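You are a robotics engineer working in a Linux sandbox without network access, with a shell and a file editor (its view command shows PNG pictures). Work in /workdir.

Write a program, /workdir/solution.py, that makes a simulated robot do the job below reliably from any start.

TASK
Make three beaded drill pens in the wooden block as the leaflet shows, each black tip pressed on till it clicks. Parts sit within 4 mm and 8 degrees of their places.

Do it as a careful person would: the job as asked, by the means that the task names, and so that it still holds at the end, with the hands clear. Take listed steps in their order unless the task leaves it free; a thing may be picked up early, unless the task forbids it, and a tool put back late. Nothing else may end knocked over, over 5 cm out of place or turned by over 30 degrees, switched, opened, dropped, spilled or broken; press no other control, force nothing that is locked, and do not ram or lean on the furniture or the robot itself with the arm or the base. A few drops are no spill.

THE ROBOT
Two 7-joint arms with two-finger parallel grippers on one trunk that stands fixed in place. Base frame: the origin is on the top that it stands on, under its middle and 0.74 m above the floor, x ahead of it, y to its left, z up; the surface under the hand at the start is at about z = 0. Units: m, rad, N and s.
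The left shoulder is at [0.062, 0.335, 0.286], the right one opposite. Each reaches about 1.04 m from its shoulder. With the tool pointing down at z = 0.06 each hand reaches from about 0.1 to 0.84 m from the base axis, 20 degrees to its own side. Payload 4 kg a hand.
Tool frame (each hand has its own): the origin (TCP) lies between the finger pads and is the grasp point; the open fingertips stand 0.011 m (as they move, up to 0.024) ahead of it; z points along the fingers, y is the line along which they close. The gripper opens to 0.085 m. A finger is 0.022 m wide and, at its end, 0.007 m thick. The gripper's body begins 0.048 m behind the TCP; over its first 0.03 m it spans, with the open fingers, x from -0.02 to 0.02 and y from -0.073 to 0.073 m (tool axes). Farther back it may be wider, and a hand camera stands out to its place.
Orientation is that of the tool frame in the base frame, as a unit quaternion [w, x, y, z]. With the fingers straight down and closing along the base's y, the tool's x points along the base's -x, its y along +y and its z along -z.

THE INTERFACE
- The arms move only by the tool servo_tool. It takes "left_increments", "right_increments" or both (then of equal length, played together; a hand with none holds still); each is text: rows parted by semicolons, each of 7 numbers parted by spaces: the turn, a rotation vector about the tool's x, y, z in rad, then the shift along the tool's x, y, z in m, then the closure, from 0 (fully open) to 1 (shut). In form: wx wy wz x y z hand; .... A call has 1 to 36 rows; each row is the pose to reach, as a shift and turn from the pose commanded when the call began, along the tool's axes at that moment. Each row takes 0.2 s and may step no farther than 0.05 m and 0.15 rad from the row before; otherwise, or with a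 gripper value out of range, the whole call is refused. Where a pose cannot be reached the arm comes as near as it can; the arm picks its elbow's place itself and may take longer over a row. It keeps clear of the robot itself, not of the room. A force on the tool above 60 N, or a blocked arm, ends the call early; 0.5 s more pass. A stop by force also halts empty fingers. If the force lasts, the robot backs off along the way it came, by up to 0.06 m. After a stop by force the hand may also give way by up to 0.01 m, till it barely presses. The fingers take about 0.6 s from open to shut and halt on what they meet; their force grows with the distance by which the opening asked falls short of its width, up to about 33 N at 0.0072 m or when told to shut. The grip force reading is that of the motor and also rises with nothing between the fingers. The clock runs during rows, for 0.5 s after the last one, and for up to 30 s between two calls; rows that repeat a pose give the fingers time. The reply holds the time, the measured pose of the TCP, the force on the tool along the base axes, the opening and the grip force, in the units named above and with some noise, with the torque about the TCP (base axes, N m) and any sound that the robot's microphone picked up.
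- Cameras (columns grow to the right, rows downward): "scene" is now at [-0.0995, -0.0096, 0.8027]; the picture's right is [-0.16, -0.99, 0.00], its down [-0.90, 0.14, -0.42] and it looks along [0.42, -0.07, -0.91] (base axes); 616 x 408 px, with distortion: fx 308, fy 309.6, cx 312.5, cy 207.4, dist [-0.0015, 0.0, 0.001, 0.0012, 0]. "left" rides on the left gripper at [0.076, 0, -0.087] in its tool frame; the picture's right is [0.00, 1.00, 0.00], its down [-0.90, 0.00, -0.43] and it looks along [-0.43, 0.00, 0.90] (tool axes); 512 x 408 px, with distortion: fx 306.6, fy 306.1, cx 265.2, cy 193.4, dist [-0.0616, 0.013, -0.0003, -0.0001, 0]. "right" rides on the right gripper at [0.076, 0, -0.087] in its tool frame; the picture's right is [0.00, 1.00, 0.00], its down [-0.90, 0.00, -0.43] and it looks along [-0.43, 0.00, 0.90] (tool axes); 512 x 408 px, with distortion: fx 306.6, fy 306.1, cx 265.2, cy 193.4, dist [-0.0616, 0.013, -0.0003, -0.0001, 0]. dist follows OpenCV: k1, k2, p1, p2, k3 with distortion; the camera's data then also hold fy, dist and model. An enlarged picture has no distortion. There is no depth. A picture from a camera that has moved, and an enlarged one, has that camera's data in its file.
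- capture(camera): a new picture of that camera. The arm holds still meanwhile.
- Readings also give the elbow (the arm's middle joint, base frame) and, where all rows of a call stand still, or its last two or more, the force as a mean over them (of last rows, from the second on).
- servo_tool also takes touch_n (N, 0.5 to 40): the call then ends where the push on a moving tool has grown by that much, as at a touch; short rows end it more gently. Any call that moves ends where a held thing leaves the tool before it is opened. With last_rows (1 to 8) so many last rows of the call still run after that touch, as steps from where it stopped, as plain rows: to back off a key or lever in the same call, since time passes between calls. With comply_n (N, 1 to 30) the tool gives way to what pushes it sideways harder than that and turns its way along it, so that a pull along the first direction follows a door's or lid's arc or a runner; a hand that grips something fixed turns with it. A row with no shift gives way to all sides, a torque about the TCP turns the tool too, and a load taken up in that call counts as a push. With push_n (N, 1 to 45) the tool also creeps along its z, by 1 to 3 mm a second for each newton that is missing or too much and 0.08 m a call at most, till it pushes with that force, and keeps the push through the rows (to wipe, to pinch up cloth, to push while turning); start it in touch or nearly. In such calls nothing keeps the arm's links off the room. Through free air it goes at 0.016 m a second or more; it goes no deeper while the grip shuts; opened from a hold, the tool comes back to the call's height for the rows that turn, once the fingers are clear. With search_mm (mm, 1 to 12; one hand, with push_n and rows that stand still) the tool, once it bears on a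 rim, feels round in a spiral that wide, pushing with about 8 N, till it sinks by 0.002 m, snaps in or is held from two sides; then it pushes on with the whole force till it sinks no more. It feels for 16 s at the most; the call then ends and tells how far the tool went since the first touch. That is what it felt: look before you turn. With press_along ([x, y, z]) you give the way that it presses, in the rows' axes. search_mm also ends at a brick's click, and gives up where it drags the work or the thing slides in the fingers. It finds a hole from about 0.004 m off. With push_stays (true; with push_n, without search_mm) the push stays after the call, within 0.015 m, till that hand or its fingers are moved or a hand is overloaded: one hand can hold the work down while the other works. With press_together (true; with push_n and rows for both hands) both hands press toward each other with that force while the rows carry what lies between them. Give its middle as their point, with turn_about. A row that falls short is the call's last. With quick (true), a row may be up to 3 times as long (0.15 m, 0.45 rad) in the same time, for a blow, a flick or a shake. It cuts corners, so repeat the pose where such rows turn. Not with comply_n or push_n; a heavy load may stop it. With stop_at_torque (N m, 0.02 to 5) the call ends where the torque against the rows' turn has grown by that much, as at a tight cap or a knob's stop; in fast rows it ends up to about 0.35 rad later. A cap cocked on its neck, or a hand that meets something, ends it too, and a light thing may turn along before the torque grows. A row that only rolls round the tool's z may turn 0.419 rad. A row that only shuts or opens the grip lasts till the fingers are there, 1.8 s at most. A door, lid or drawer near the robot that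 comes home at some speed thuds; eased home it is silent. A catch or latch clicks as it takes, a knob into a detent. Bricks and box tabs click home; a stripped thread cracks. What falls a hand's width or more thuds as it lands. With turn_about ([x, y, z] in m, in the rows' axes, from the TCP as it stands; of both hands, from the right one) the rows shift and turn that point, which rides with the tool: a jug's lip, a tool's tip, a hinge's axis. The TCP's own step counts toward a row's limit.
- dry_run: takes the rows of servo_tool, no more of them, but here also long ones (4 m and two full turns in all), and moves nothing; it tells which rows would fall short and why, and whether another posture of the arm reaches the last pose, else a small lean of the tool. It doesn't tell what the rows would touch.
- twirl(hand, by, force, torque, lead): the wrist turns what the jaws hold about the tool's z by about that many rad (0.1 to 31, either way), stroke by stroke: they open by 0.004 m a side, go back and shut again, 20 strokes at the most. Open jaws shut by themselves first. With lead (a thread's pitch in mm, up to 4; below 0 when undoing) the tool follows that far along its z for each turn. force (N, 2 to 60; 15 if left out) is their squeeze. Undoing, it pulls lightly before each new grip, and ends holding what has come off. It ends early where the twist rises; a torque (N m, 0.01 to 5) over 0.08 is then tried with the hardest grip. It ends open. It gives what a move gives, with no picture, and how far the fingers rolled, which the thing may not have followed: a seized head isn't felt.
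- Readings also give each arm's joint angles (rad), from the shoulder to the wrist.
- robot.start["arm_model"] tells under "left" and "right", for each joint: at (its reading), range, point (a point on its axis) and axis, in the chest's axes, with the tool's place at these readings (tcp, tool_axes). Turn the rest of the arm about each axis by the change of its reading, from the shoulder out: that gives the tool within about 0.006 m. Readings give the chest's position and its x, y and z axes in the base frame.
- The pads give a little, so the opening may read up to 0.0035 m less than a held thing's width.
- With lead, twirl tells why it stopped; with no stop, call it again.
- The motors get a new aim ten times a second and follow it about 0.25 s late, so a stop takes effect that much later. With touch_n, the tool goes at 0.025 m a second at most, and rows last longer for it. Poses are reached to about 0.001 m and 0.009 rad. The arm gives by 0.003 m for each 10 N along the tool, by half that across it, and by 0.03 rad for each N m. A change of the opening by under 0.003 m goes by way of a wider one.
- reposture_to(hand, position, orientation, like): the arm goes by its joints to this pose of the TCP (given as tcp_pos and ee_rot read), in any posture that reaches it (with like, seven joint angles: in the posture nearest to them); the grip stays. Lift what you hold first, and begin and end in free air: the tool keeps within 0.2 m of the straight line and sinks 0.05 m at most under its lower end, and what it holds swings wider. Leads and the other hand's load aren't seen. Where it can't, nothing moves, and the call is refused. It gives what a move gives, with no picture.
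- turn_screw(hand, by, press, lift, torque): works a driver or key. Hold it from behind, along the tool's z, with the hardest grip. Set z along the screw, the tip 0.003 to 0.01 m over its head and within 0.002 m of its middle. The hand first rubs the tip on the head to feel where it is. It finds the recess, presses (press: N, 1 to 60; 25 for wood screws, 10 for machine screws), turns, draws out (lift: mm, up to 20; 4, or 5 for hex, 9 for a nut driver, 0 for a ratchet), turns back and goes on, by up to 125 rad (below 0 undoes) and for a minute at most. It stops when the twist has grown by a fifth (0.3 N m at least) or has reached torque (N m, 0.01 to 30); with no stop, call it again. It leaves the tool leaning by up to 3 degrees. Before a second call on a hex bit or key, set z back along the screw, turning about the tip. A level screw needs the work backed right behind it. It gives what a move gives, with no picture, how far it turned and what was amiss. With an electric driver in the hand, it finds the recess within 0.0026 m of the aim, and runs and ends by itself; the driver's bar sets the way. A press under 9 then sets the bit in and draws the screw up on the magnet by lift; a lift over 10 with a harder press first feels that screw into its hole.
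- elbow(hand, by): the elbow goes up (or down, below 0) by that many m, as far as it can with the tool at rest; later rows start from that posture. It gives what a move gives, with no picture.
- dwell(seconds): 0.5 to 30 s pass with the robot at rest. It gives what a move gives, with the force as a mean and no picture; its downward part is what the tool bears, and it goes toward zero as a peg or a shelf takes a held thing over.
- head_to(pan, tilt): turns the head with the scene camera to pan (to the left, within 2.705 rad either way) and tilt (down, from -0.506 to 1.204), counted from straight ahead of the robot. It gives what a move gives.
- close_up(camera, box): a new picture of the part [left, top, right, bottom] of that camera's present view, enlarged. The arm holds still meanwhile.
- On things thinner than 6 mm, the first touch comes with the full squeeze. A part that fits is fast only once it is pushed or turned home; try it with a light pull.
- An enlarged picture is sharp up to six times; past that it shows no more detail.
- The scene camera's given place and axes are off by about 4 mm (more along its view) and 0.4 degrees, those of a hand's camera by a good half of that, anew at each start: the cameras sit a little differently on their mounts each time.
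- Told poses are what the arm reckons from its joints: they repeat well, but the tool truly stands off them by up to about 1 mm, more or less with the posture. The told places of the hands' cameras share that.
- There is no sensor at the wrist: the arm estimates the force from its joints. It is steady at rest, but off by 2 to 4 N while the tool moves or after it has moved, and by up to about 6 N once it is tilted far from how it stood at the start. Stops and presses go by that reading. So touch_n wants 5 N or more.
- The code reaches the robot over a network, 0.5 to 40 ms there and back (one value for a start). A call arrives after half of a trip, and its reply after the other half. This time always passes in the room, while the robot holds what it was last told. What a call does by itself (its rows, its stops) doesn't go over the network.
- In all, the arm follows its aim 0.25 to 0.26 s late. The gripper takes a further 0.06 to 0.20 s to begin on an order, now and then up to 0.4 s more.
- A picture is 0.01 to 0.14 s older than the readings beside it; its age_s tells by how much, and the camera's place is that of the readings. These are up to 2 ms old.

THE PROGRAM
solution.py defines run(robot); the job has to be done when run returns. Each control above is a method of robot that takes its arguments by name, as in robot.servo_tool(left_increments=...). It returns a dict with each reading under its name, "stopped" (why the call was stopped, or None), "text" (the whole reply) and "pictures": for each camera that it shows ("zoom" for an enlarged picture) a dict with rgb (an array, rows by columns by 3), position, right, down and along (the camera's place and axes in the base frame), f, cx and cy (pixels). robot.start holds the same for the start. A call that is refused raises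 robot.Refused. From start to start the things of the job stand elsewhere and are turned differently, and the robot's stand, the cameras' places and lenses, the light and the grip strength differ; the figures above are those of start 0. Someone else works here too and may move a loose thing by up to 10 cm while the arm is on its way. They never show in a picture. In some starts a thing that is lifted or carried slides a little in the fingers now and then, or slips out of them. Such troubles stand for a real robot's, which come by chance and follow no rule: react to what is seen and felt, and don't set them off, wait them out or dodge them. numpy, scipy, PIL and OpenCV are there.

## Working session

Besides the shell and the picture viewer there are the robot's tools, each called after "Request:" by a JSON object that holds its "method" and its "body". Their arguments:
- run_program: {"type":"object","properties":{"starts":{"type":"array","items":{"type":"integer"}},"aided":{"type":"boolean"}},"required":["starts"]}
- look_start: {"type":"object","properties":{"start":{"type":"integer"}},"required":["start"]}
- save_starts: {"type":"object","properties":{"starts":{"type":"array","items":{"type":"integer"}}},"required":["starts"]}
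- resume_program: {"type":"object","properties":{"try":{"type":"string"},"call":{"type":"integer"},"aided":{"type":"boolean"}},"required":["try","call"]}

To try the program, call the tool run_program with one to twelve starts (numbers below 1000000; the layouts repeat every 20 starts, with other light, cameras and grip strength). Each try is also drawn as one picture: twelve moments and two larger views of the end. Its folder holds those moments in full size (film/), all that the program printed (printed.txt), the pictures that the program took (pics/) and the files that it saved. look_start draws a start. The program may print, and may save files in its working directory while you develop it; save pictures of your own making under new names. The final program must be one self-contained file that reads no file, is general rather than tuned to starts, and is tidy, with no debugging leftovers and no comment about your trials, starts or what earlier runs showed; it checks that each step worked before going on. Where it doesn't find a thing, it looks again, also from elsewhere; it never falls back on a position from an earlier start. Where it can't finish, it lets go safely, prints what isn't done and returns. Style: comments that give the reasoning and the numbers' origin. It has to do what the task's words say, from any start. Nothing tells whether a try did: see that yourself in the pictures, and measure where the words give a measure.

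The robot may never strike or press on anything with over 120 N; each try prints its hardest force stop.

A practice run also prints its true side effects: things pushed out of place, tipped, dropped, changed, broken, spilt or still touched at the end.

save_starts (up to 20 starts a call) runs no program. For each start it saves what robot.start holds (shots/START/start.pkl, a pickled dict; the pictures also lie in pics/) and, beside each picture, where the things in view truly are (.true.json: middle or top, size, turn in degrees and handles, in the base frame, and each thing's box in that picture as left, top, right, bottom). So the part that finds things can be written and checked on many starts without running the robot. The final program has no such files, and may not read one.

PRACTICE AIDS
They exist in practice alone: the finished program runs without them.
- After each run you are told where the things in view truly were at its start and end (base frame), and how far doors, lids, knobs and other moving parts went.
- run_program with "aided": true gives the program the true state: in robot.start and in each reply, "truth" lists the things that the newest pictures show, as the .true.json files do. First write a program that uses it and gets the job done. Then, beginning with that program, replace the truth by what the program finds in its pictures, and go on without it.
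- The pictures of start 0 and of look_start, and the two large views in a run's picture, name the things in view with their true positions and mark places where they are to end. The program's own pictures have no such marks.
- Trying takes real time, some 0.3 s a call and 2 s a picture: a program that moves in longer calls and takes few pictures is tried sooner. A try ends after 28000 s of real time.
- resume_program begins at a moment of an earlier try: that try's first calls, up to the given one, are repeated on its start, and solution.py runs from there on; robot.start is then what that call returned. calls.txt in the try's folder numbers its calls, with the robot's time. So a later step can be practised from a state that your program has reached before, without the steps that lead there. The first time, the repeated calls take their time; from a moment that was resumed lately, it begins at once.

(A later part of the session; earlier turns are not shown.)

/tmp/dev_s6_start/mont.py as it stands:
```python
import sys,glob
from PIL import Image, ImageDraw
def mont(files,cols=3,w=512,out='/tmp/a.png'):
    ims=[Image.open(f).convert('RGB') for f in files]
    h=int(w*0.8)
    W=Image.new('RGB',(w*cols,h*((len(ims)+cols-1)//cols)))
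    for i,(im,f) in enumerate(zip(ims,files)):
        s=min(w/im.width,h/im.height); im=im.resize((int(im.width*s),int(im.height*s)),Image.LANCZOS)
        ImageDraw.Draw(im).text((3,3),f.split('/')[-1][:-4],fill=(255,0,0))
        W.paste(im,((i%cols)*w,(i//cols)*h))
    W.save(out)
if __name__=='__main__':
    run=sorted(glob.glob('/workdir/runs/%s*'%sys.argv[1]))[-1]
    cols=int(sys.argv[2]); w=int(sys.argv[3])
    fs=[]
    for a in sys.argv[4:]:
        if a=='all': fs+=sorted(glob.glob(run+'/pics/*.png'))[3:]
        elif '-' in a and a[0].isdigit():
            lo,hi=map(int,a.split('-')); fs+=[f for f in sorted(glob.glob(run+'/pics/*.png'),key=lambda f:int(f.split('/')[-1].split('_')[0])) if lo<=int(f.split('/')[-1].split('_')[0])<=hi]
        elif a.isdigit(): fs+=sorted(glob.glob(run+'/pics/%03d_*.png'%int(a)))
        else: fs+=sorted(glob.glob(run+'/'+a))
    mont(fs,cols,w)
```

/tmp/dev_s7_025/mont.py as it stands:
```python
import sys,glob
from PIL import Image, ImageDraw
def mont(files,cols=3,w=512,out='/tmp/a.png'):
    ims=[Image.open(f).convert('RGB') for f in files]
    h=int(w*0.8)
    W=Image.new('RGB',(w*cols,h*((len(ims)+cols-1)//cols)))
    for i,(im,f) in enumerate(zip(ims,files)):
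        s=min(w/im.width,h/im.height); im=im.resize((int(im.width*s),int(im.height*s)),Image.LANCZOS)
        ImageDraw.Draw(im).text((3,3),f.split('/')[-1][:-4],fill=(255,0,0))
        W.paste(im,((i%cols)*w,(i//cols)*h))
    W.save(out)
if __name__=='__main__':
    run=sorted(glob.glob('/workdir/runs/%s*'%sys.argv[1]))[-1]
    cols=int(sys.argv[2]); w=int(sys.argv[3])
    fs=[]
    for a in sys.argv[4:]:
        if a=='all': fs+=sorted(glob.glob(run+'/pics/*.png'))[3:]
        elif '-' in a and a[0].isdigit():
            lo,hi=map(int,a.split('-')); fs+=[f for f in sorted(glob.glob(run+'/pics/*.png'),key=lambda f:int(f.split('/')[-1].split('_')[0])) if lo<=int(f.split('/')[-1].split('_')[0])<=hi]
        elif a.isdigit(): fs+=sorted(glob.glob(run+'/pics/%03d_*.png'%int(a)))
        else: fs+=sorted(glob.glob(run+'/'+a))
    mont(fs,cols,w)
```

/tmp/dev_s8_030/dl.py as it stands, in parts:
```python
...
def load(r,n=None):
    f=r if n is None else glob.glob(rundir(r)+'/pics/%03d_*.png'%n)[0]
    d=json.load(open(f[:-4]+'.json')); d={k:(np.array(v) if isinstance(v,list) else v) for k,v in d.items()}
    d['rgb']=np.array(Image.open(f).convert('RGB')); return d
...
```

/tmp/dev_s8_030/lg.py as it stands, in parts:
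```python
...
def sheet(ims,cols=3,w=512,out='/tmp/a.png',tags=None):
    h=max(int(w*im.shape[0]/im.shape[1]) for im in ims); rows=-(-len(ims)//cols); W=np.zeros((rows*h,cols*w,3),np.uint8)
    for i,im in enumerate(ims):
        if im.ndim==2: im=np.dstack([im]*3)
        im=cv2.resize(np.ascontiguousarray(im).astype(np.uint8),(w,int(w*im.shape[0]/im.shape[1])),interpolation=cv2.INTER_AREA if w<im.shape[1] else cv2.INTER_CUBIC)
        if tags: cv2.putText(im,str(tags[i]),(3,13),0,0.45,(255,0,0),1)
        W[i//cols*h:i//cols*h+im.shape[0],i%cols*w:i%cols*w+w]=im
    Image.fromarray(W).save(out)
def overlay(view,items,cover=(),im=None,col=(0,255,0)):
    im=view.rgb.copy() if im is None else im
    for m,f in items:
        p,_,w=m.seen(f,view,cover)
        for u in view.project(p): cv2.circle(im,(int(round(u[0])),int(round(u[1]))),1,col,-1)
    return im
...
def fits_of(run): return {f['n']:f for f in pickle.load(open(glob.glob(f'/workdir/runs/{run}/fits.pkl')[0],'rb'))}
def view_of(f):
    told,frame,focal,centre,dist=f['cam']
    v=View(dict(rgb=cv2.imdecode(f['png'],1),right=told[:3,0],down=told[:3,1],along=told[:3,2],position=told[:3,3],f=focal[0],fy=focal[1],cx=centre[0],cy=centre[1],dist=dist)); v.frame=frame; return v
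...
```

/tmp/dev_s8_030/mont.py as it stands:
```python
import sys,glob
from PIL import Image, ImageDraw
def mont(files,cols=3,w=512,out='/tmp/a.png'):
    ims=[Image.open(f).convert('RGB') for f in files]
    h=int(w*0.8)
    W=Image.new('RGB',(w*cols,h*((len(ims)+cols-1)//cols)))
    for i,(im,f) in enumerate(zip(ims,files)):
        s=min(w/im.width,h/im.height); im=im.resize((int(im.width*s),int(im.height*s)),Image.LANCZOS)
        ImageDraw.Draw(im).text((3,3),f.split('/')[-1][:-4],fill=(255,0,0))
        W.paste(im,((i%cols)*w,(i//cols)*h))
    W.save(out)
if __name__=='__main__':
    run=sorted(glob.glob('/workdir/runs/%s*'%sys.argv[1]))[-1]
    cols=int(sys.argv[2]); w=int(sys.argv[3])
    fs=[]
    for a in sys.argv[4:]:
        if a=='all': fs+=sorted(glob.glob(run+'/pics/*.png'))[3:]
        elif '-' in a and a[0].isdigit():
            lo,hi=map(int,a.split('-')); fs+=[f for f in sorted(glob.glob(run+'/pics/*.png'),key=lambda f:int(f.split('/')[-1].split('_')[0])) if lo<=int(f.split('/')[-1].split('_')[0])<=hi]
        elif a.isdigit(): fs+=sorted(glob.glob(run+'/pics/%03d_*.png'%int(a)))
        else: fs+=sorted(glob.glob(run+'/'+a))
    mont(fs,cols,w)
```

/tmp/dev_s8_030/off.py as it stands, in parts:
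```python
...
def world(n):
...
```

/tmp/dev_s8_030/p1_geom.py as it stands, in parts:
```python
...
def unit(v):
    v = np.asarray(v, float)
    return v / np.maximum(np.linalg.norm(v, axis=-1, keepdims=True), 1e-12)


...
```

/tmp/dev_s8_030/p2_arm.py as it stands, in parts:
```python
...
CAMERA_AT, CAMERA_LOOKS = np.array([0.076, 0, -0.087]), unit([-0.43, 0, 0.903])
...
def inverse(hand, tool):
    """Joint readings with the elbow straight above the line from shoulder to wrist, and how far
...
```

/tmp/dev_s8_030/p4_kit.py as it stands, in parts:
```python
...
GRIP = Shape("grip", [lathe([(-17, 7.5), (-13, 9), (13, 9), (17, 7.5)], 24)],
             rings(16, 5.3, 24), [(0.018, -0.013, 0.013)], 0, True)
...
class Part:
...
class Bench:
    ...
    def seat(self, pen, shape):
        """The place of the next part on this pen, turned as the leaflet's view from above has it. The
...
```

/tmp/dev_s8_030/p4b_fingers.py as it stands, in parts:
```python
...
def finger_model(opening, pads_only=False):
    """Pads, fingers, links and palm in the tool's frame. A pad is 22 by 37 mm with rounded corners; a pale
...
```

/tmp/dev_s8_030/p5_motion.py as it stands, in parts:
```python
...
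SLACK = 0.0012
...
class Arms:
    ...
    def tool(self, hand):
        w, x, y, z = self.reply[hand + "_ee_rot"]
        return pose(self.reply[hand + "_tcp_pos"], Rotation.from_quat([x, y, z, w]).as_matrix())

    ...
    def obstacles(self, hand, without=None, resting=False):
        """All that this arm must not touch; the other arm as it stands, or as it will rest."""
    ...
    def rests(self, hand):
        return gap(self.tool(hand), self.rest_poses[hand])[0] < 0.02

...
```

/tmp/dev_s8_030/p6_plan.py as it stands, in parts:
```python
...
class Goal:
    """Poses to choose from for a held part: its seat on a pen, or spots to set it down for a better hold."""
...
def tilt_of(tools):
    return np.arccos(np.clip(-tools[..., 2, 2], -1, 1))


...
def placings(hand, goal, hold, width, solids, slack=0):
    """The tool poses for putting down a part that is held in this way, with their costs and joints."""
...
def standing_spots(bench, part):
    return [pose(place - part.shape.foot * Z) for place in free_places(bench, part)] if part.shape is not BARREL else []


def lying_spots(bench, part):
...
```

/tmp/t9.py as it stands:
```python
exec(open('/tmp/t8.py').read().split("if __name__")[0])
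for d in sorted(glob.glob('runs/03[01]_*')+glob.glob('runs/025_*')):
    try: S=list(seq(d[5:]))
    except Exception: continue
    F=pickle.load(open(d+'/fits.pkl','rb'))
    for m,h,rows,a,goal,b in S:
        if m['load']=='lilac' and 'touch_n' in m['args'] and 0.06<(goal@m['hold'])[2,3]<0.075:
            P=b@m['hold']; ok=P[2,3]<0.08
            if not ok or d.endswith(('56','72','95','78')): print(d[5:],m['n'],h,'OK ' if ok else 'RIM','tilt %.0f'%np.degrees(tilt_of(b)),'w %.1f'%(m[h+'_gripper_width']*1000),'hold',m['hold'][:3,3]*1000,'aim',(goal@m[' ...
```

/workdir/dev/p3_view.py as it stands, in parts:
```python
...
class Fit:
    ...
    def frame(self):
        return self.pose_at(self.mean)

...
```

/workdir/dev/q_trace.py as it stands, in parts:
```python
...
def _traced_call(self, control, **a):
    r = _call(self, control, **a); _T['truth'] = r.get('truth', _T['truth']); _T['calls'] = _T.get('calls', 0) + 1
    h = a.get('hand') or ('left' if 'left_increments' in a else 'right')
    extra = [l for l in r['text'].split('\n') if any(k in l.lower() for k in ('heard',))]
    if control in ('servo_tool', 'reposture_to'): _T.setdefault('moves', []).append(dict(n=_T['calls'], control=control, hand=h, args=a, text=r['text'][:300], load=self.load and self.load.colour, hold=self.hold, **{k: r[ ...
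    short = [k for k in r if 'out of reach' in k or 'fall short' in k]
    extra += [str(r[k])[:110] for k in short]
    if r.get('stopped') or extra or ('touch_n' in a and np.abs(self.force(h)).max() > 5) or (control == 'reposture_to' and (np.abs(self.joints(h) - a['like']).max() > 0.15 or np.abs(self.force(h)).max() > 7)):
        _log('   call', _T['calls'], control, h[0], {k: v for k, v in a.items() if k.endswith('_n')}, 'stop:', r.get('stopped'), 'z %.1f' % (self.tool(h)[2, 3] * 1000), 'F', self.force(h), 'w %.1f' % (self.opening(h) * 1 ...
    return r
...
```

```bash
cd /workdir; OMP_NUM_THREADS=1 timeout 500 python /tmp/t9.py | cut -c1-250; cat > /tmp/u7.py <<'E'
exec(open('/workdir/dev/lg.py').read())
F=fits_of('031_start56')
ims=[]
for n in (32,33,43,47,48):
    f=F[n]; v=view_of(f); ims.append(v.rgb)
    print(n,f['who'],f['opening'], (np.linalg.inv(f['tool'])@f['frame'])[:3,3]*1000)
f=F[32]; v=view_of(f); ims.append(overlay(v,[(GRIP.model,f['frame']),(finger_model(f['opening']),f['tool'])]))
sheet(ims,3,512)
E
python /tmp/u7.py
```

```text
030_start78 186 right RIM tilt 15 w 16.7 hold [ 0.3 -1.1 23. ] aim [264.4 158.8] start [264.6 158.9] end [264.6 159.8 101.6] lean [0.2 0.1] [0.8, 0.7, -1.6]
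030_start78 195 right OK  tilt 15 w 16.7 hold [ 0.3 -1.3 22.9] aim [265.1 158.4] start [264.9 157.9] end [265.2 158.7  70. ] lean [-0.1 -0.3] [-0.5, 0.7, 1.2]
030_start78 225 right OK  tilt 14 w 16.7 hold [ 1.  -1.1 22.9] aim [264.5  93.4] start [265.1  93.8] end [264.1  93.1  70.1] lean [-0.   0.2] [1.1, 1.0, 0.3]
030_start78 255 right OK  tilt 15 w 16.7 hold [ 1.3 -1.2 23.9] aim [265.3  28.4] start [265.   28.3] end [264.8  28.4  69.6] lean [-0.1 -0.2] [1.4, -1.6, -0.2]
031_start56 182 right OK  tilt 16 w 16.8 hold [ 0.9 -0.2 22.2] aim [315.6  59.6] start [315.6  59.8] end [315.4  59.8  70.2] lean [ 0.1 -0.2] [-0.4, -0.2, 0.1]
031_start56 212 right OK  tilt 1 w 17.3 hold [ 0.2 -0.2 24.6] aim [315.4  -5.4] start [314.8  -4.8] end [315.4  -5.6  69.7] lean [-0.3 -0.2] [-0.3, 0.6, -1.0]
031_start56 251 left RIM tilt 0 w 16.8 hold [-0.3 -0.7 24.9] aim [315.7 -71.2] start [315.2 -70.3] end [316.5 -71.9 102.1] lean [ 0.2 -0. ] [1.2, 0.9, 1.5]
031_start56 260 left RIM tilt 0 w 16.8 hold [-0.  -0.6 24.9] aim [316.8 -70.9] start [316.5 -70.9] end [317.6 -71.7 103.1] lean [0.  0.1] [2.0, 0.8, 1.9]
031_start56 269 left RIM tilt 0 w 16.8 hold [-0.1 -0.6 25. ] aim [314.4 -71.8] start [314.3 -71. ] end [315.4 -72.9 102.5] lean [0.1 0.2] [2.7, 1.6, 0.1]
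031_start56 278 left RIM tilt 1 w 16.8 hold [-0.5 -0.6 24.8] aim [318.1 -70.5] start [317.9 -70.4] end [318.1 -71.6 103.4] lean [-0.4  0.4] [1.2, 1.3, 2.3]
031_start56 287 left RIM tilt 0 w 16.8 hold [-0.3 -0.6 24.9] aim [313.6 -72.3] start [313.2 -72.6] end [314.1 -72.5 103.3] lean [0.3 0.2] [4.3, 0.9, -0.8]
031_start56 344 left OK  tilt 1 w 17.9 hold [ 0.2 -0.7 25.1] aim [315.9 -71.3] start [316.3 -70.8] end [315.7 -71.5  69.8] lean [-0.3  0.5] [4.8, 0.4, -0.8]
031_start72 208 left OK  tilt 1 w 17.6 hold [ 0.9 -0.6 25.3] aim [315.1 209.7] start [315.5 210.3] end [315.4 209.8  69.7] lean [ 0.1 -0. ] [3.4, 0.4, -0.3]
031_start72 242 left OK  tilt 16 w 18.0 hold [-0.  -0.5 24.4] aim [314.8 145.2] start [314.9 145.5] end [314.5 144.9  69.7] lean [-0.2 -0. ] [3.4, -0.2, -1.0]
031_start72 318 right RIM tilt 59 w 17.2 hold [ 1.   1.3 22.4] aim [314.7  77.1] start [313.8  77.4] end [314.5  77.5 101.8] lean [0.2 0.3] [1.6, 1.4, -2.0]
031_start72 327 right OK  tilt 59 w 17.2 hold [ 1.6  1.2 22.4] aim [314.3  78.5] start [314.1  78.4] end [314.5  78.3  68.9] lean [ 0.  -0.3] [2.5, 1.5, 1.0]
031_start95 232 left OK  tilt 0 w 18.0 hold [-0.7  0.6 25.7] aim [264.2 211.5] start [263.6 211.7] end [263.8 211.4  69.2] lean [ 0.1 -0.1] [0.7, -0.6, 1.4]
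031_start95 260 left OK  tilt 0 w 16.8 hold [ 1.3  0.9 25.1] aim [264.8 146.8] start [263.9 146.9] end [265.  147.3  69.8] lean [ 0.  -0.2] [0.3, -1.0, 2.0]
031_start95 327 left RIM tilt 49 w 16.8 hold [ 0.2  0.5 21.7] aim [264.5  80. ] start [264.3  79.7] end [265.1  79.9 104.1] lean [0.3 0. ] [2.7, -1.9, 0.2]
031_start95 336 left RIM tilt 48 w 16.8 hold [ 0.4  0.3 21.3] aim [263.2  79.5] start [263.1  79.3] end [263.9  79.5 104.9] lean [ 0.1 -0.1] [1.1, -1.4, 2.5]
031_start95 345 left RIM tilt 48 w 16.8 hold [ 0.6  0.3 21.1] aim [265.7  80.3] start [265.5  80. ] end [266.8  80.7 102.7] lean [-0.1  0.2] [0.6, -0.5, 2.9]
031_start95 354 left RIM tilt 49 w 16.8 hold [ 0.3  0.  21. ] aim [262.   79.5] start [262.1  79.6] end [262.4  79.6 104.2] lean [0.1 0.1] [2.5, -0.5, 3.2]
031_start95 363 left OK  tilt 47 w 16.8 hold [ 0.2  0.  19.7] aim [266.3  80.5] start [265.8  81.1] end [266.8  80.1  69.5] lean [-0.2 -0. ] [0.3, -1.3, 3.2]
32 measure_hold 0.0168 [-0.328 -0.677 24.88 ]
33 measure_pen 0.0168 [ -0.042   0.377 121.307]
43 measure_hold 0.0168 [-0.056 -0.813 24.798]
47 measure_hold 0.0179 [ 0.243 -0.665 25.129]
48 measure_pen 0.0179 [  0.118  -1.496 122.028]
```

View /tmp/a.png

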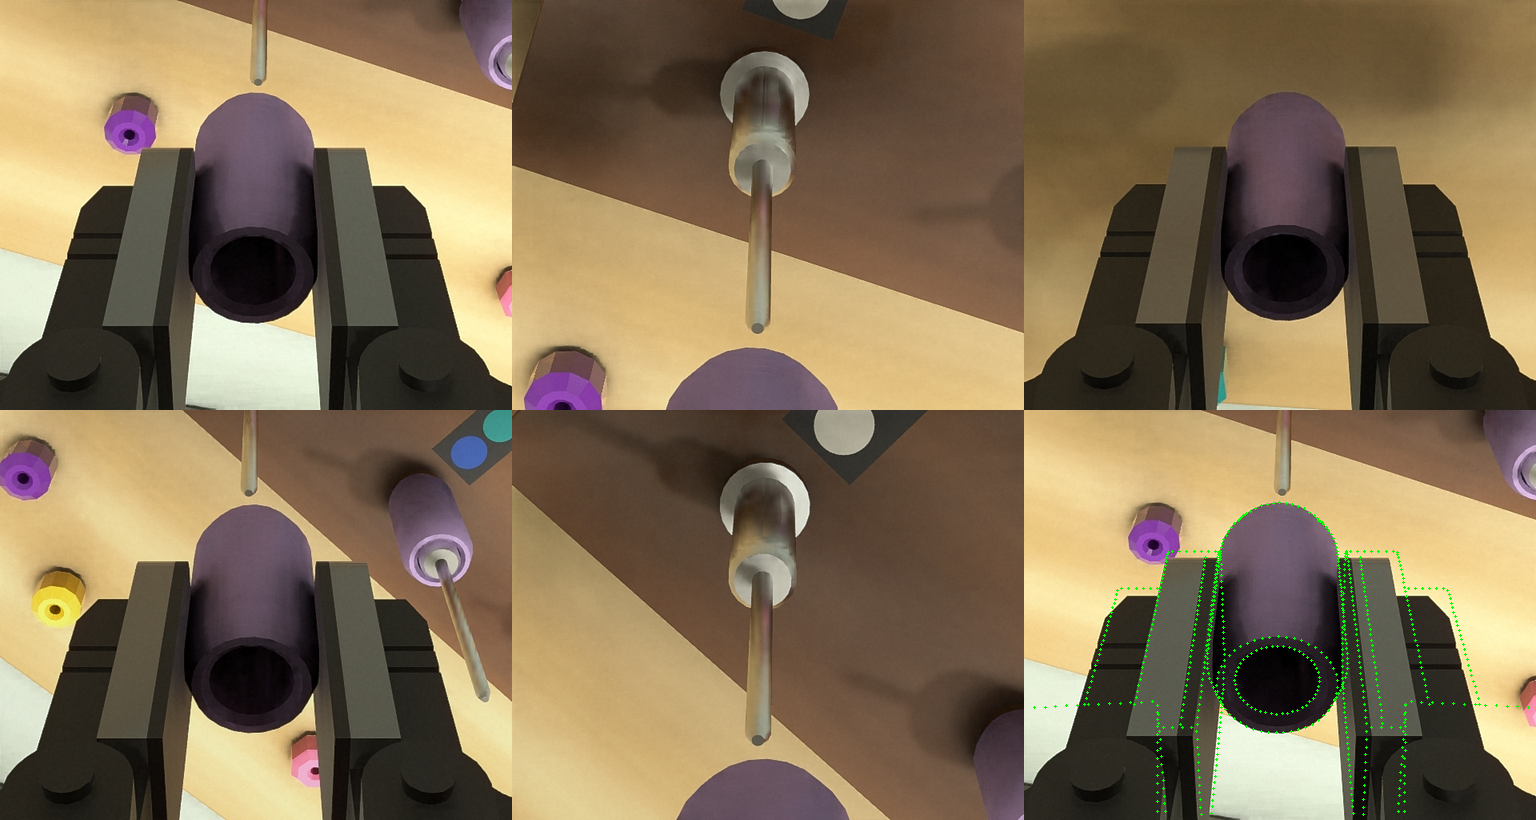

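```bash
cd /workdir; cp solution.py /tmp/solution_031.py; cp -r dev /tmp/dev_s9_031; sed -n 249,254p runs/031_start56/calls.txt | cut -c1-200; cat > solution.py <<'E'
import numpy as np
from scipy.spatial.transform import Rotation
def run(robot):
    s=robot.start
    hand=min(('left','right'),key=lambda h:s[h+'_tcp_pos'][2])
    def show(r,tag): print(tag,r['clock'],np.round(np.array(r[hand+'_tcp_pos'])*1000,1),r[hand+'_wrist_force'],r[hand+'_gripper_width'],r.get('stopped'),r['text'][:400].replace('\n',' | '))
    show(s,'start')
    w,x,y,z=s[hand+'_ee_rot']; R=Rotation.from_quat([x,y,z,w]).as_matrix()
    c=1-0.010/0.085
    r=robot.servo_tool(**{hand+'_increments':';'.join(['0 0 0 0 0 0 %.4f'%c]*3)},push_n=8,search_mm=3,press_along=(-R[2]).tolist())
    show(r,'search')
    robot.capture(camera=hand)
E
```

```text
249 322.3 s servo_tool
250 326.8 s servo_tool
251 329.1 s servo_tool
252 332.6 s servo_tool
253 332.7 s close_up
254 332.9 s close_up
```

Request:
{"method": "resume_program", "body": {"try": "031_start56", "call": 251}}

```text
start 56: the program ran to its end; ended at 348 s after 2 calls; force stops 0; side effects: bead grip0 is still touched; picture: runs/032_start56/film.png
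truly, at the start (base frame, m): silver pen barrel middle [0.286, 0.275, 0.034], turned 90.0 degrees; lilac pen grip middle [0.396, 0.307, 0.026], turned 0.0 degrees; red bead middle [0.233, -0.098, 0.017], turned 120.0 degrees; orange bead middle [0.267, -0.364, 0.016], turned -90.0 degrees; yellow bead middle [0.435, -0.046, 0.017], turned 140.0 degrees; silver pen barrel middle [0.286, 0.215, 0.034], turned 90.0 degrees; lilac pen grip middle [0.072, 0.198, 0.017], turned -75.0 degrees; green bead middle [0.306, -0.416, 0.008], turned 112.0 degrees; teal bead middle [0.459, -0.18, 0.016], turned -60.0 degrees; silver pen barrel middle [0.286, 0.155, 0.034], turned 90.0 degrees; lilac pen grip middle [0.217, 0.077, 0.026], turned -15.0 degrees; purple bead middle [0.404, -0.084, 0.017], turned -24.0 degrees; pink bead middle [0.424, 0.068, 0.016], turned -26.0 degrees; white bead middle [0.207, -0.27, 0.008], turned 67.0 degrees; black placer tip middle [0.406, -0.354, 0.021], turned -66.0 degrees; black placer tip middle [0.396, -0.239, 0.021], turned 158.0 degrees
truly, at the end (base frame, m): silver pen barrel middle [0.316, -0.071, 0.077], turned 55.0 degrees; lilac pen grip middle [0.316, -0.071, 0.069], turned -49.0 degrees; red bead middle [0.233, -0.099, 0.017], turned 120.0 degrees; orange bead middle [0.267, -0.365, 0.016], turned -90.0 degrees; yellow bead middle [0.435, -0.047, 0.017], turned 140.0 degrees; silver pen barrel middle [0.315, -0.006, 0.078], turned 21.0 degrees; lilac pen grip middle [0.315, 0.059, 0.069], turned -137.0 degrees; green bead middle [0.306, -0.416, 0.008], turned 112.0 degrees; teal bead middle [0.459, -0.181, 0.016], turned -60.0 degrees; blue bead middle [0.198, -0.455, 0.008], turned 17.0 degrees; silver pen barrel middle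 [0.315, 0.059, 0.078], turned 37.0 degrees; lilac pen grip middle [0.315, -0.007, 0.069], turned -44.0 degrees; purple bead middle [0.404, -0.085, 0.017], turned -24.0 degrees; pink bead middle [0.424, 0.067, 0.016], turned -26.0 degrees; white bead middle [0.207, -0.27, 0.008], turned 67.0 degrees; black placer tip middle [0.406, -0.355, 0.021], turned -66.0 degrees
start 329.1 [315.7 -71.4 126.8] [1.2, 0.9, 1.5] 0.0168 stopped in row 9 (left hand): the force on the tool changed by as much as was asked; the commanded pose now lies on the row's line, as far along as the tool got clock: 329.1 | left_tcp_pos: [0.3157, -0.0714, 0.1268] | left_ee_rot: [0.003, -0.169, 0.986, 0.001] | left_wrist_force: [1.2, 0.9, 1.5] | left_ft_torque: [0.2, 0.34, 0.09] | left_gripper_width: 0.0168 | left_grip_force: 18.2 | left_joint angles: [0.969, 0.588, -0.054, 1.672, 0.047, 0.881, 1.756] | left_elbow: [0.196, 0.1408, 0.6362] | right_tcp_pos: [0.381, -0.4582, 0.4212] | right_ee_rot: [-0.001, 1.0, -0.003, -0.00
search 348.2 [316.8 -72.1  93.2] [-2.7, 4.4, 9.9] 0.0168 None clock: 348.2 | left_tcp_pos: [0.3168, -0.0721, 0.0932] | left_ee_rot: [0.001, -0.162, 0.987, 0.002] | left_wrist_force: [-2.7, 4.4, 9.9] | left_mean force: [1.96, 0.57, 6.62] | left_ft_torque: [0.2, 0.8, 0.01] | left_gripper_width: 0.0168 | left_grip_force: 17.9 | left_joint angles: [0.934, 0.651, -0.106, 1.695, 0.096, 0.805, 1.73] | left_elbow: [0.2159, 0.1289, 0.621] | right_tcp_pos: [0.381, -0.4582, 0.4212] | right_
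```

```bash
cd /workdir; python - <<'E'
s=open('solution.py').read()
s=s.replace("r['text'][:400].replace('\\n',' | '))","[l for l in r['text'].split('\\n') if not l.startswith(('left_','right_','c','head'))][:3] if tag!='start' else '')").replace(",r.get('stopped')","")
open('solution.py','w').write(s)
E
cat runs/032_start56/printed.txt | cut -c1-100; grep -n -i -E "search|felt|sank|touch" runs/032_start56/*.txt | cut -c1-300 | head
```

```text
start 329.1 [315.7 -71.4 126.8] [1.2, 0.9, 1.5] 0.0168 stopped in row 9 (left hand): the force on th
search 348.2 [316.8 -72.1  93.2] [-2.7, 4.4, 9.9] 0.0168 None clock: 348.2 | left_tcp_pos: [0.3168, 
runs/032_start56/printed.txt:2:search 348.2 [316.8 -72.1  93.2] [-2.7, 4.4, 9.9] 0.0168 None clock: 348.2 | left_tcp_pos: [0.3168, -0.0721, 0.0932] | left_ee_rot: [0.001, -0.162, 0.987, 0.002] | left_wrist_force: [-2.7, 4.4, 9.9] | left_mean force: [1.96, 0.57, 6.62] | left_ft_torque: [0.2, 0.8, 0.0
```

Request:
{"method": "resume_program", "body": {"try": "031_start95", "call": 327}}

```text
start 95: the program ran to its end; ended at 458 s after 2 calls; force stops 0; side effects: bead grip1 is still touched; picture: runs/033_start95/film.png
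truly, at the start (base frame, m): silver pen barrel middle [0.236, 0.425, 0.034], turned 90.0 degrees; lilac pen grip middle [0.402, 0.495, 0.026], turned 20.0 degrees; red bead middle [0.211, -0.245, 0.017], turned -142.0 degrees; orange bead middle [0.274, -0.036, 0.016], turned -43.0 degrees; yellow bead middle [0.327, 0.181, 0.017], turned 136.0 degrees; silver pen barrel middle [0.236, 0.365, 0.034], turned 90.0 degrees; green bead middle [0.183, 0.087, 0.017], turned 7.0 degrees; teal bead middle [0.378, -0.303, 0.007], turned -51.0 degrees; blue bead middle [0.32, -0.174, 0.017], turned 36.0 degrees; silver pen barrel middle [0.236, 0.305, 0.034], turned 90.0 degrees; lilac pen grip middle [0.419, 0.29, 0.026], turned 73.0 degrees; purple bead middle [0.331, -0.307, 0.008], turned 99.0 degrees; pink bead middle [0.13, 0.268, 0.007], turned -179.0 degrees; white bead middle [0.351, 0.047, 0.017], turned -139.0 degrees; black placer tip middle [0.188, -0.088, 0.021], turned -101.0 degrees; black placer tip middle [0.396, -0.09, 0.021], turned 106.0 degrees
truly, at the end (base frame, m): silver pen barrel middle [0.265, 0.081, 0.078], turned 64.0 degrees; lilac pen grip middle [0.265, 0.21, 0.069], turned -38.0 degrees; red bead middle [0.211, -0.245, 0.017], turned -142.0 degrees; orange bead middle [0.274, -0.036, 0.016], turned -43.0 degrees; yellow bead middle [0.327, 0.181, 0.017], turned 136.0 degrees; silver pen barrel middle [0.265, 0.145, 0.078], turned 72.0 degrees; lilac pen grip middle [0.265, 0.081, 0.084], turned 91.0 degrees; green bead middle [0.183, 0.087, 0.017], turned 7.0 degrees; teal bead middle [0.378, -0.303, 0.007], turned -51.0 degrees; blue bead middle [0.32, -0.174, 0.017], turned 36.0 degrees; lilac pen grip middle [0.265, 0.146, 0.069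], turned 23.0 degrees; purple bead middle [0.331, -0.307, 0.008], turned 99.0 degrees; pink bead middle [0.13, 0.268, 0.007], turned -179.0 degrees; white bead middle [0.351, 0.047, 0.017], turned -139.0 degrees; black placer tip middle [0.188, -0.088, 0.021], turned -101.0 degrees; black placer tip middle [0.396, -0.09, 0.021], turned 106.0 degrees
start 453.0 [280.2  85.9 118.4] [2.7, -1.9, 0.2] 0.0168 
search 457.9 [281.1  87.   99.3] [1.5, -0.7, -0.6] 0.0168 ["left joints allow a turn about the tool's z of: [5.236, -3.316]", 'the left tool went since the first touch: [0.0007, 0.0012, -0.019]', 'stopped in row 3 (left hand): it sank and bears again, or is held from two sides; the commanded pose is now the measured one']
```

```bash
cd /workdir; cp /tmp/solution_031.py solution.py; n=$(grep -n -m1 TROUBLE runs/031_start41/trace.txt | cut -d: -f1); sed -n "$((n-12)),$((n+22))p" runs/031_start41/trace.txt | cut -c1-220; echo; n=$(grep -n -m1 TROUBLE runs/031_start82/trace.txt | cut -d: -f1); sed -n "$((n-10)),$((n+14))p" runs/031_start82/trace.txt | cut -c1-220
```

```text
 283.6 add ===== pen 1 lilac True (call 203) 
 283.6 plan_for lil[372, 363, 18]L:0.47 -> right cost 5.5 tilt 33 w18  
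 290.4    fit#30 inspect grip n=1 score 0.13 mm [-1.5  8.7  0. ] deg [ 0. -0.  0.]
 290.4    fit#31 inspect grip n=7 score 0.27 mm [-0.4 -1.4 -1.1] deg [ 9.5  0.3 -0. ]
 290.4    fit#32 inspect grip n=12 score 0.64 mm [ 0.2 -2.1  1.3] deg [-6.1  7.2  1.3]
 290.4 inspect True lil[371, 364, 17]L:1.00 slope 41 
 303.9    fit#33 inspect grip n=1 score 0.11 mm [ 2.7  1.2 -0. ] deg [-0.  0. -0.]
 303.9    fit#34 inspect grip n=7 score 0.29 mm [-0.2 -2.6 -4.5] deg [-24.4   0.4   0. ]
 303.9    fit#35 inspect grip n=12 score 0.82 mm [-0.1  0.6 -1.4] deg [16.3  9.1  0.8]
 303.9 inspect True lil[371, 362, 17]L:1.00 slope 42 
 303.9 reach_for left cost 5.7 tilt 18 w18  [3s cpu]
 311.3 grasp w 17.2 N 27 
 312.6 !! TROUBLE in carry - the lilac grip can't be brought to its place as it is held (call 224)
 312.6 !! TROUBLE in carry - the lilac grip can't be brought to its place as it is held (call 224)
 319.2    fit#36 survey block n=1 score 0.84 mm [-0.3 -0.   0. ] deg [ 0. -0. -0.]
 319.2    fit#37 survey board n=2 score 0.77 mm [0.4 0.  0. ] deg [0. 0. 0.]
 319.2 notice bla[222,-316,21]:0.57 bla[297,-249,21]:0.54 bla[388,-374,21]:0.53 yel[349,-178,16]:0.53 lil[267,-55,66]:0.51 lil[367,364,9]L:0.51 blu[384,-339,16]:0.46 whi[183,-313,16]:0.45 pin[135,-244,6]:0.43 ora[409,-12
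 319.2 plan_for lil[267, -55, 66]:0.51 -> None [2s cpu]
 319.2 plan_for lil[367, 364, 9]L:0.51 -> right cost 5.4 tilt 30 w18  
 348.1    fit#38 inspect grip n=1 score 0.18 mm [-2.4 -8.7  0. ] deg [-0. -0. -0.]
 348.1    fit#39 inspect grip n=7 score 0.76 mm [ 0.3 -2.1  1.9] deg [-28.3  -0.3  -0. ]
 348.1 inspect True lil[364, 364, 9]L:1.00 slope -0 
 348.1 reach_for right cost 4.7 tilt 30 w18  [3s cpu]
 355.5 grasp w 17.6 N 26 
 364.1 carry tilt 60 
 364.1    fit#40 measure_hold grip n=1 score 0.56 mm [1.  0.8 0.1] deg [-0.3 -0.2  0. ]
 364.1    fit#41 measure_pen other n=1 score 0.66 mm [ 0.3 -1.9 -0.2] deg [-0.1  0.  -0. ]
 376.5 lower short 1.5 
 379.7    fit#42 look_on_pen grip n=1 score 0.70 mm [-0.5  0.9 -0.7] deg [-0.2  0.  -0. ]
 379.7 look_on_pen rise -0.7 yaw 0.0 
 379.7 add ===== pen 2 lilac True (call 272) [24s cpu]
 379.7 plan_for red[138, -202, 8]:0.38 -> left cost 1.9 tilt 0 w16  
 391.6    fit#43 inspect tall n=2 score 0.80 mm [-0.2 -0.7 -0. ] deg [0.  0.  4.8]
 391.6 inspect True red[138, -203, 8]:1.00 
 391.6 reach_for left cost 1.2 tilt 0 w16  

 739.4    fit#87 inspect tip n=8 score 0.73 mm [ 0.3  1.4 -0. ] deg [-0.   0.  -0.6]
 739.4 inspect True bla[325, -239, 21]:1.00 
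 739.4 reach_for right cost 3.2 tilt 15 w14  [5s cpu]
 748.1 grasp w 13.7 N 26 
 753.9    call 630 servo_tool r {} stop: stopped in row 1 (right hand): the held thing left the tool; the commanded pose is now the measured one z 182.5 F [-0.9  0.5  1. ] w 5.2
 755.4 carry tilt 15 
 755.4    fit#88 measure_hold tip n=1 score 0.40 mm [ 4.7 -0.1  5.4] deg [0.7 2.4 0.9]
 755.4    fit#89 measure_hold tip n=45 score 0.52 mm [3.9 0.1 3. ] deg [ 1.4 -1.9  0. ]
 757.8 carry tilt 13 
 757.8    fit#90 measure_hold tip n=1 score 0.52 mm [4.3 0.8 4.3] deg [ 1.3 -2.6 -0.4]
 757.8 !! TROUBLE in carry - the black tip can't be brought to its place as it is held (call 637)
 765.4    fit#91 survey block n=1 score 0.80 mm [0.1 0.  0. ] deg [-0.   0.   0.2]
 765.4    fit#92 survey board n=2 score 0.71 mm [-0. -0. -0.] deg [-0.   0.  -0.2]
 765.4 notice bla[357,46,21]:0.57 bla[174,-270,12]:0.53 bla[285,200,63]L:0.39 ?? bla[262,143,59]L:0.10 bla[271,77,58]L:0.06 [5s cpu]
 765.4 plan_for bla[357, 46, 21]:0.57 -> right cost 1.9 tilt 0 w14  
 780.7    fit#93 inspect tip n=8 score 0.75 mm [-0.7  1.  -0. ] deg [ 0.   0.  -9.9]
 780.7 inspect True bla[356, 47, 21]:1.00 
 780.7 reach_for right cost 1.8 tilt 0 w14  [3s cpu]
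 787.8 grasp w 13.7 N 25 
 794.3 carry tilt 0 
 794.3    fit#94 measure_hold tip n=1 score 0.65 mm [-0.4  0.2 -0.9] deg [-0.1 -0.3 -1.3]
 794.3    fit#95 measure_pen other n=1 score 0.68 mm [-1.2  1.1  0. ] deg [-0.  -0.1 -0. ]
 799.8    call 677 servo_tool r {'touch_n': 8} stop: None z 162.9 F [-0.6  0.9  5.6] w 13.7
 799.8 lower short 4.0 
 802.6    call 681 servo_tool r {} stop: None z 158.0 F [-0.6  0.7  6.7] w 13.7 heard: snap
```

```bash
cd /workdir; python dev/mont.py 031_start82 3 500 'f087*' 'f088*' 'f089*' 'f090*' 'f091*' 'f092*'; n=$(grep -n -m1 TROUBLE runs/031_start82/trace.txt | cut -d: -f1); sed -n "$((n+15)),\$p" runs/031_start82/trace.txt | cut -c1-170 | grep -v 'fit#' | head -30; cat dev/off.py
```

```text
 802.6 press True F [-0.6  0.7  6.7] z 158.0 
 806.2 look_on_pen rise 0.7 yaw 0.1 
 806.2 add ===== pen 0 black True (call 685) [31s cpu]
 806.2 plan_for bla[174, -270, 12]:0.53 -> left cost 4.0 tilt 15 w14  
 822.9 inspect True bla[173, -270, 12]:1.00 [6s cpu]
 822.9 reach_for left cost 3.0 tilt 15 w14  [9s cpu]
 836.3 grasp w 13.7 N 26 
 843.5 carry tilt 15 
 849.6    call 712 servo_tool l {'touch_n': 8} stop: stopped in row 7 (left hand): the force on the tool changed by as much as was asked; the commanded pose now lies on t
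 849.6 lower short 3.6 
 853.2    call 717 servo_tool l {} stop: None z 160.0 F [-0.3  1.6  6.6] w 13.7 heard: snap
 853.2 press True F [-0.3  1.6  6.6] z 160.0 
 856.9 look_on_pen rise 0.1 yaw 0.4 
 856.9 add ===== pen 1 black True (call 721) [11s cpu]
 856.9 plan_for bla[285, 200, 63]L:0.39 -> left cost 4.5 tilt 20 w14 LAY 
 863.3 inspect True bla[286, 200, 63]L:1.00 slope 50 [5s cpu]
 863.3 reach_for left cost 5.0 tilt 24 w14 LAY [7s cpu]
 873.7 grasp w 13.7 N 28 
 880.2 carry tilt 50 
 885.1 lower short 7.3 
 888.8 plan_for bla[358, 244, 21]:0.50 -> right cost 1.9 tilt 0 w14  
 898.8 inspect True bla[358, 245, 21]:1.00 
 898.8 reach_for right cost 1.7 tilt 0 w14  
 905.7 grasp w 13.3 N 26 
 911.6 carry tilt 0 
 917.4    call 773 servo_tool r {'touch_n': 8} stop: None z 161.7 F [-1.   1.3  6. ] w 13.3
 917.4 lower short 3.8 
 919.5    call 776 servo_tool r {} stop: None z 158.2 F [-0.5  0.3  5.5] w 13.3 heard: snap
 919.5 press True F [-0.5  0.3  5.5] z 158.2 
 922.9 look_on_pen rise 1.5 yaw 0.3 
# offline stand-in for the robot, to exercise the planner on the true layouts
exec(open('/workdir/dev/lg.py').read())
class Fake:
    Refused=KeyError
    def __init__(s,n): s.start=pickle.load(open(f'/workdir/shots/{n}/start.pkl','rb'))
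def setq(arms,h,T):
    r=dict(arms.reply); r[h+'_tcp_pos']=T[:3,3]; r[h+'_ee_rot']=Rotation.from_matrix(T[:3,:3]).as_quat()[[3,0,1,2]]; r[h+'_joint angles']=inverse(h,T)[0]; arms.reply=r
def truth_parts(things):
    out=[]
    for t in things:
        c=t['name'].split()[0]
        if c not in SHAPE_OF or 'tilt' not in t: continue
        if c=='silver': R=frame_along(-X,Z) if t['tilt']>45 else np.eye(3)
        elif t['tilt'] in (0,180): R=turn(Z,np.radians(t['yaw']+90*(c=='black')))
        else:
            a=np.radians(min(t['tilt'],180-t['tilt'])); R=frame_along(np.sin(a)*(Y if c=='lilac' and a<1.4 else X)+np.cos(a)*Z,Z)@turn(Z,SHAPE_OF[c].period/2)
        out.append(Part(c,pose(t['centre'],R)))
    return out
def world(n):
    things=json.load(open(f'/workdir/shots/{n}/pics/000_scene.true.json'))['things']
    b=things[0]['centre']; F=pose([b[0]+0.029,b[1]-0.280,0])
    arms=Arms(Fake(n)); fb=find_block(View(arms.reply['pictures']['scene']),BENCH_MODEL); fl=find_leaflet(View(arms.reply['pictures']['scene']),fb.frame)
    if gap(fb.frame,F)[0]>0.012 or fl.score<0.4: print('!! bench',fb.score,(fb.frame-F)[:3,3],fl.score)
    arms.bench=Bench(F,F,F@np.linalg.inv(fb.frame)@fl.frame,truth_parts(things))
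    for c,f in pickle.load(open('/workdir/dev/odd.pkl','rb')).get(n,[]):
        arms.bench.loose=[p for p in arms.bench.loose if gap(p.frame,f)[0]>0.01]+[Part(c,f)]
    arms.rest_poses={h:shifted(REST[h],F[1,3]*Y) for h in HANDS}
    for h in HANDS: setq(arms,h,arms.rest_poses[h])
    return arms
```

View /tmp/a.png

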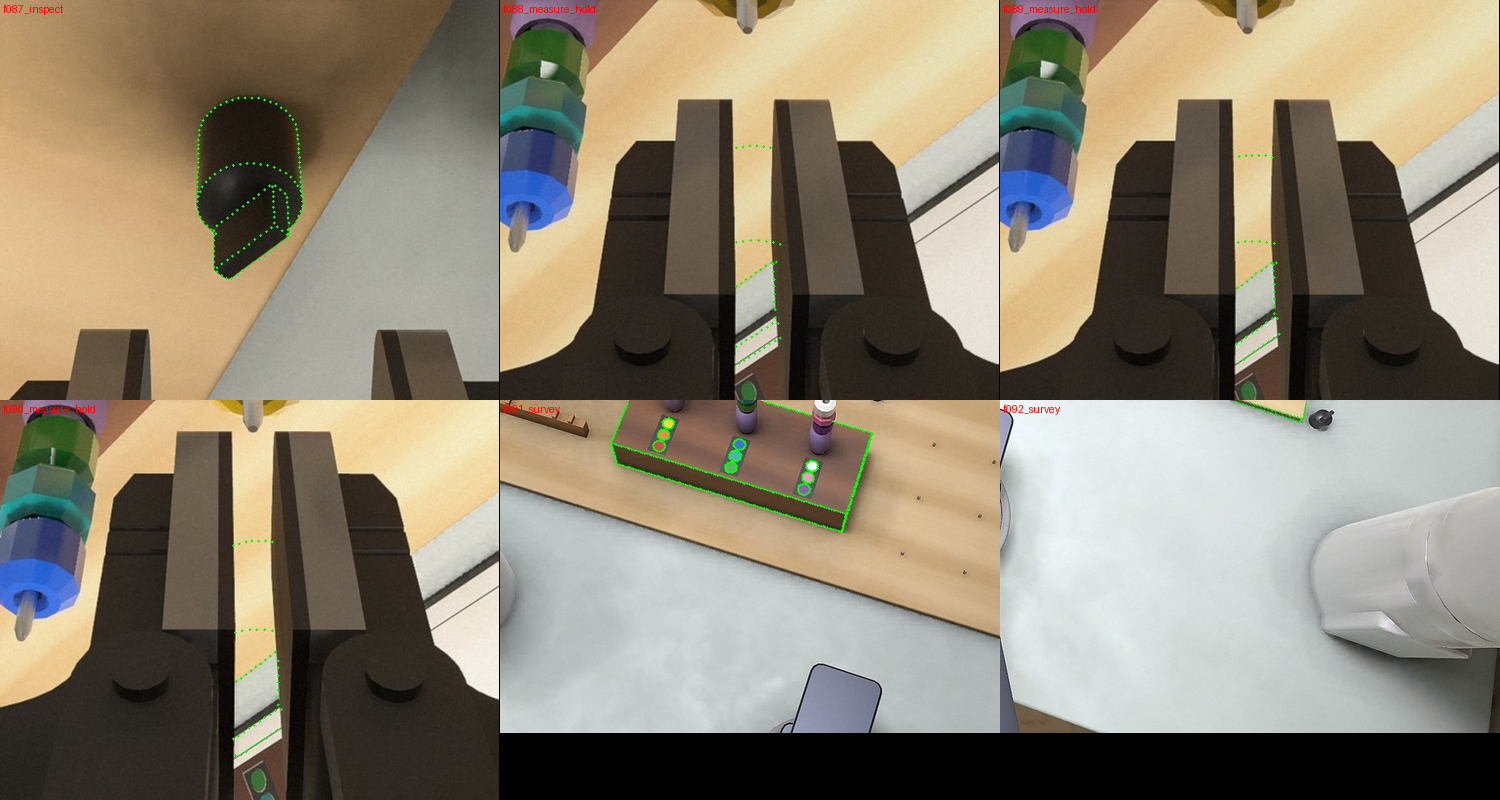

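```bash
cd /workdir; cat > /tmp/u8.py <<'E'
exec(open('/workdir/dev/off.py').read())
M={m['n']:m for m in pickle.load(open('runs/031_start41/moves.pkl','rb'))}
F=fits_of('031_start41'); f=F[35]
arms=world(1); m=M[224]; arms.reply=dict(arms.reply,**m)
b=arms.bench; print(b.frame[:3,3],f['bench'][:3,3]); b.frame=b.block=f['bench']; b.pens=[[Part(c,fr) for c,fr in p] for p in f['pens']]
b.loose=[p for p in b.loose if p.colour not in('silver','lilac')]
hand='left'; hold=m['hold']; print(hold,arms.tool(hand),arms.tool('right'),arms.rests('right'))
for n in range(215,225):
    if n in M: print(n,M[n]['hand'],np.round(M[n]['left_tcp_pos'],4),M[n]['left_ee_rot'],M[n]['left_gripper_width'])
goal=Goal(GRIP,b.seat(2,GRIP),2); solids=arms.obstacles(hand)
tools,costs,j=placings(hand,goal,hold,0.018,solids,SLACK); print(len(tools),np.isfinite(costs).sum(), np.degrees(tilt_of(goal.spots@np.linalg.inv(hold))).round())
t=goal.spots@np.linalg.inv(hold); print((t[:, 2, :3] @ unit(0.02 * Z - CAMERA_AT))[[0,-1]])
print(inverse(hand,tools)[1].round(2))
g=Goal(GRIP,standing_spots(b,Part('lilac',np.eye(4)))+lying_spots(b,Part('lilac',np.eye(4))))
tools,costs,j=placings(hand,g,hold,0.0172,solids,SLACK); print(len(tools),np.isfinite(costs).sum())
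E
OMP_NUM_THREADS=1 python /tmp/u8.py; cat runs/031_start41/printed.txt
```

```text
[ 0.265 -0.055  0.   ] [ 0.266 -0.054 -0.   ]
[[ 0.441  0.246 -0.863 -0.001]
 [ 0.5   -0.866  0.008  0.   ]
 [-0.746 -0.435 -0.505  0.014]
 [ 0.     0.     0.     1.   ]] [[ 0.001 -0.973 -0.23   0.374]
 [-0.977 -0.05   0.208  0.358]
 [-0.214  0.225 -0.951  0.07 ]
 [ 0.     0.     0.     1.   ]] [[ 1.     0.006  0.002  0.384]
 [ 0.006 -1.    -0.004 -0.506]
 [ 0.002  0.004 -1.     0.424]
 [ 0.     0.     0.     1.   ]] True
215 left [0.384 0.348 0.079] [0.001, 0.705, -0.694, -0.146] 0.0268
216 left [0.386 0.348 0.079] [0.001, 0.704, -0.694, -0.152] 0.0268
218 left [0.382 0.35  0.064] [0.004, 0.707, -0.689, -0.161] 0.0268
219 left [0.375 0.357 0.03 ] [0.001, 0.707, -0.69, -0.157] 0.0268
220 left [0.374 0.357 0.03 ] [0.002, 0.71, -0.686, -0.157] 0.0268
221 left [0.375 0.357 0.032] [0.002, 0.71, -0.687, -0.157] 0.0268
222 left [0.374 0.358 0.03 ] [0.006, 0.707, -0.689, -0.157] 0.0268
223 left [0.374 0.358 0.03 ] [0.006, 0.706, -0.69, -0.157] 0.0172
224 left [0.374 0.358 0.07 ] [0.006, 0.707, -0.689, -0.157] 0.0172
24 0 [ 60.  60.  60.  60.  60.  60.  60.  60.  60.  60.  60.  60.  60.  60.  60.  60.  60.  60.  60.  60.  60.  60.  60.  60. 120. 120. 120. 120. 120. 120. 120. 120. 120.
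 120. 120. 120. 120. 120. 120. 120. 120. 120. 120. 120. 120. 120. 120. 120.]
[ 0.089 -0.089]
[ 0.56  0.72  0.47  0.23  0.03 -0.11 -0.25 -0.01  0.17  0.4   0.65  0.61  0.41  0.18 -0.08 -0.45 -0.56 -0.61 -0.62 -0.58 -0.51 -0.15  0.11  0.35]
120 0
Pen 3, lilac grip: the lilac grip can't be brought to its place as it is held.
Then the lilac grip can't be brought to its place as it is held.
```

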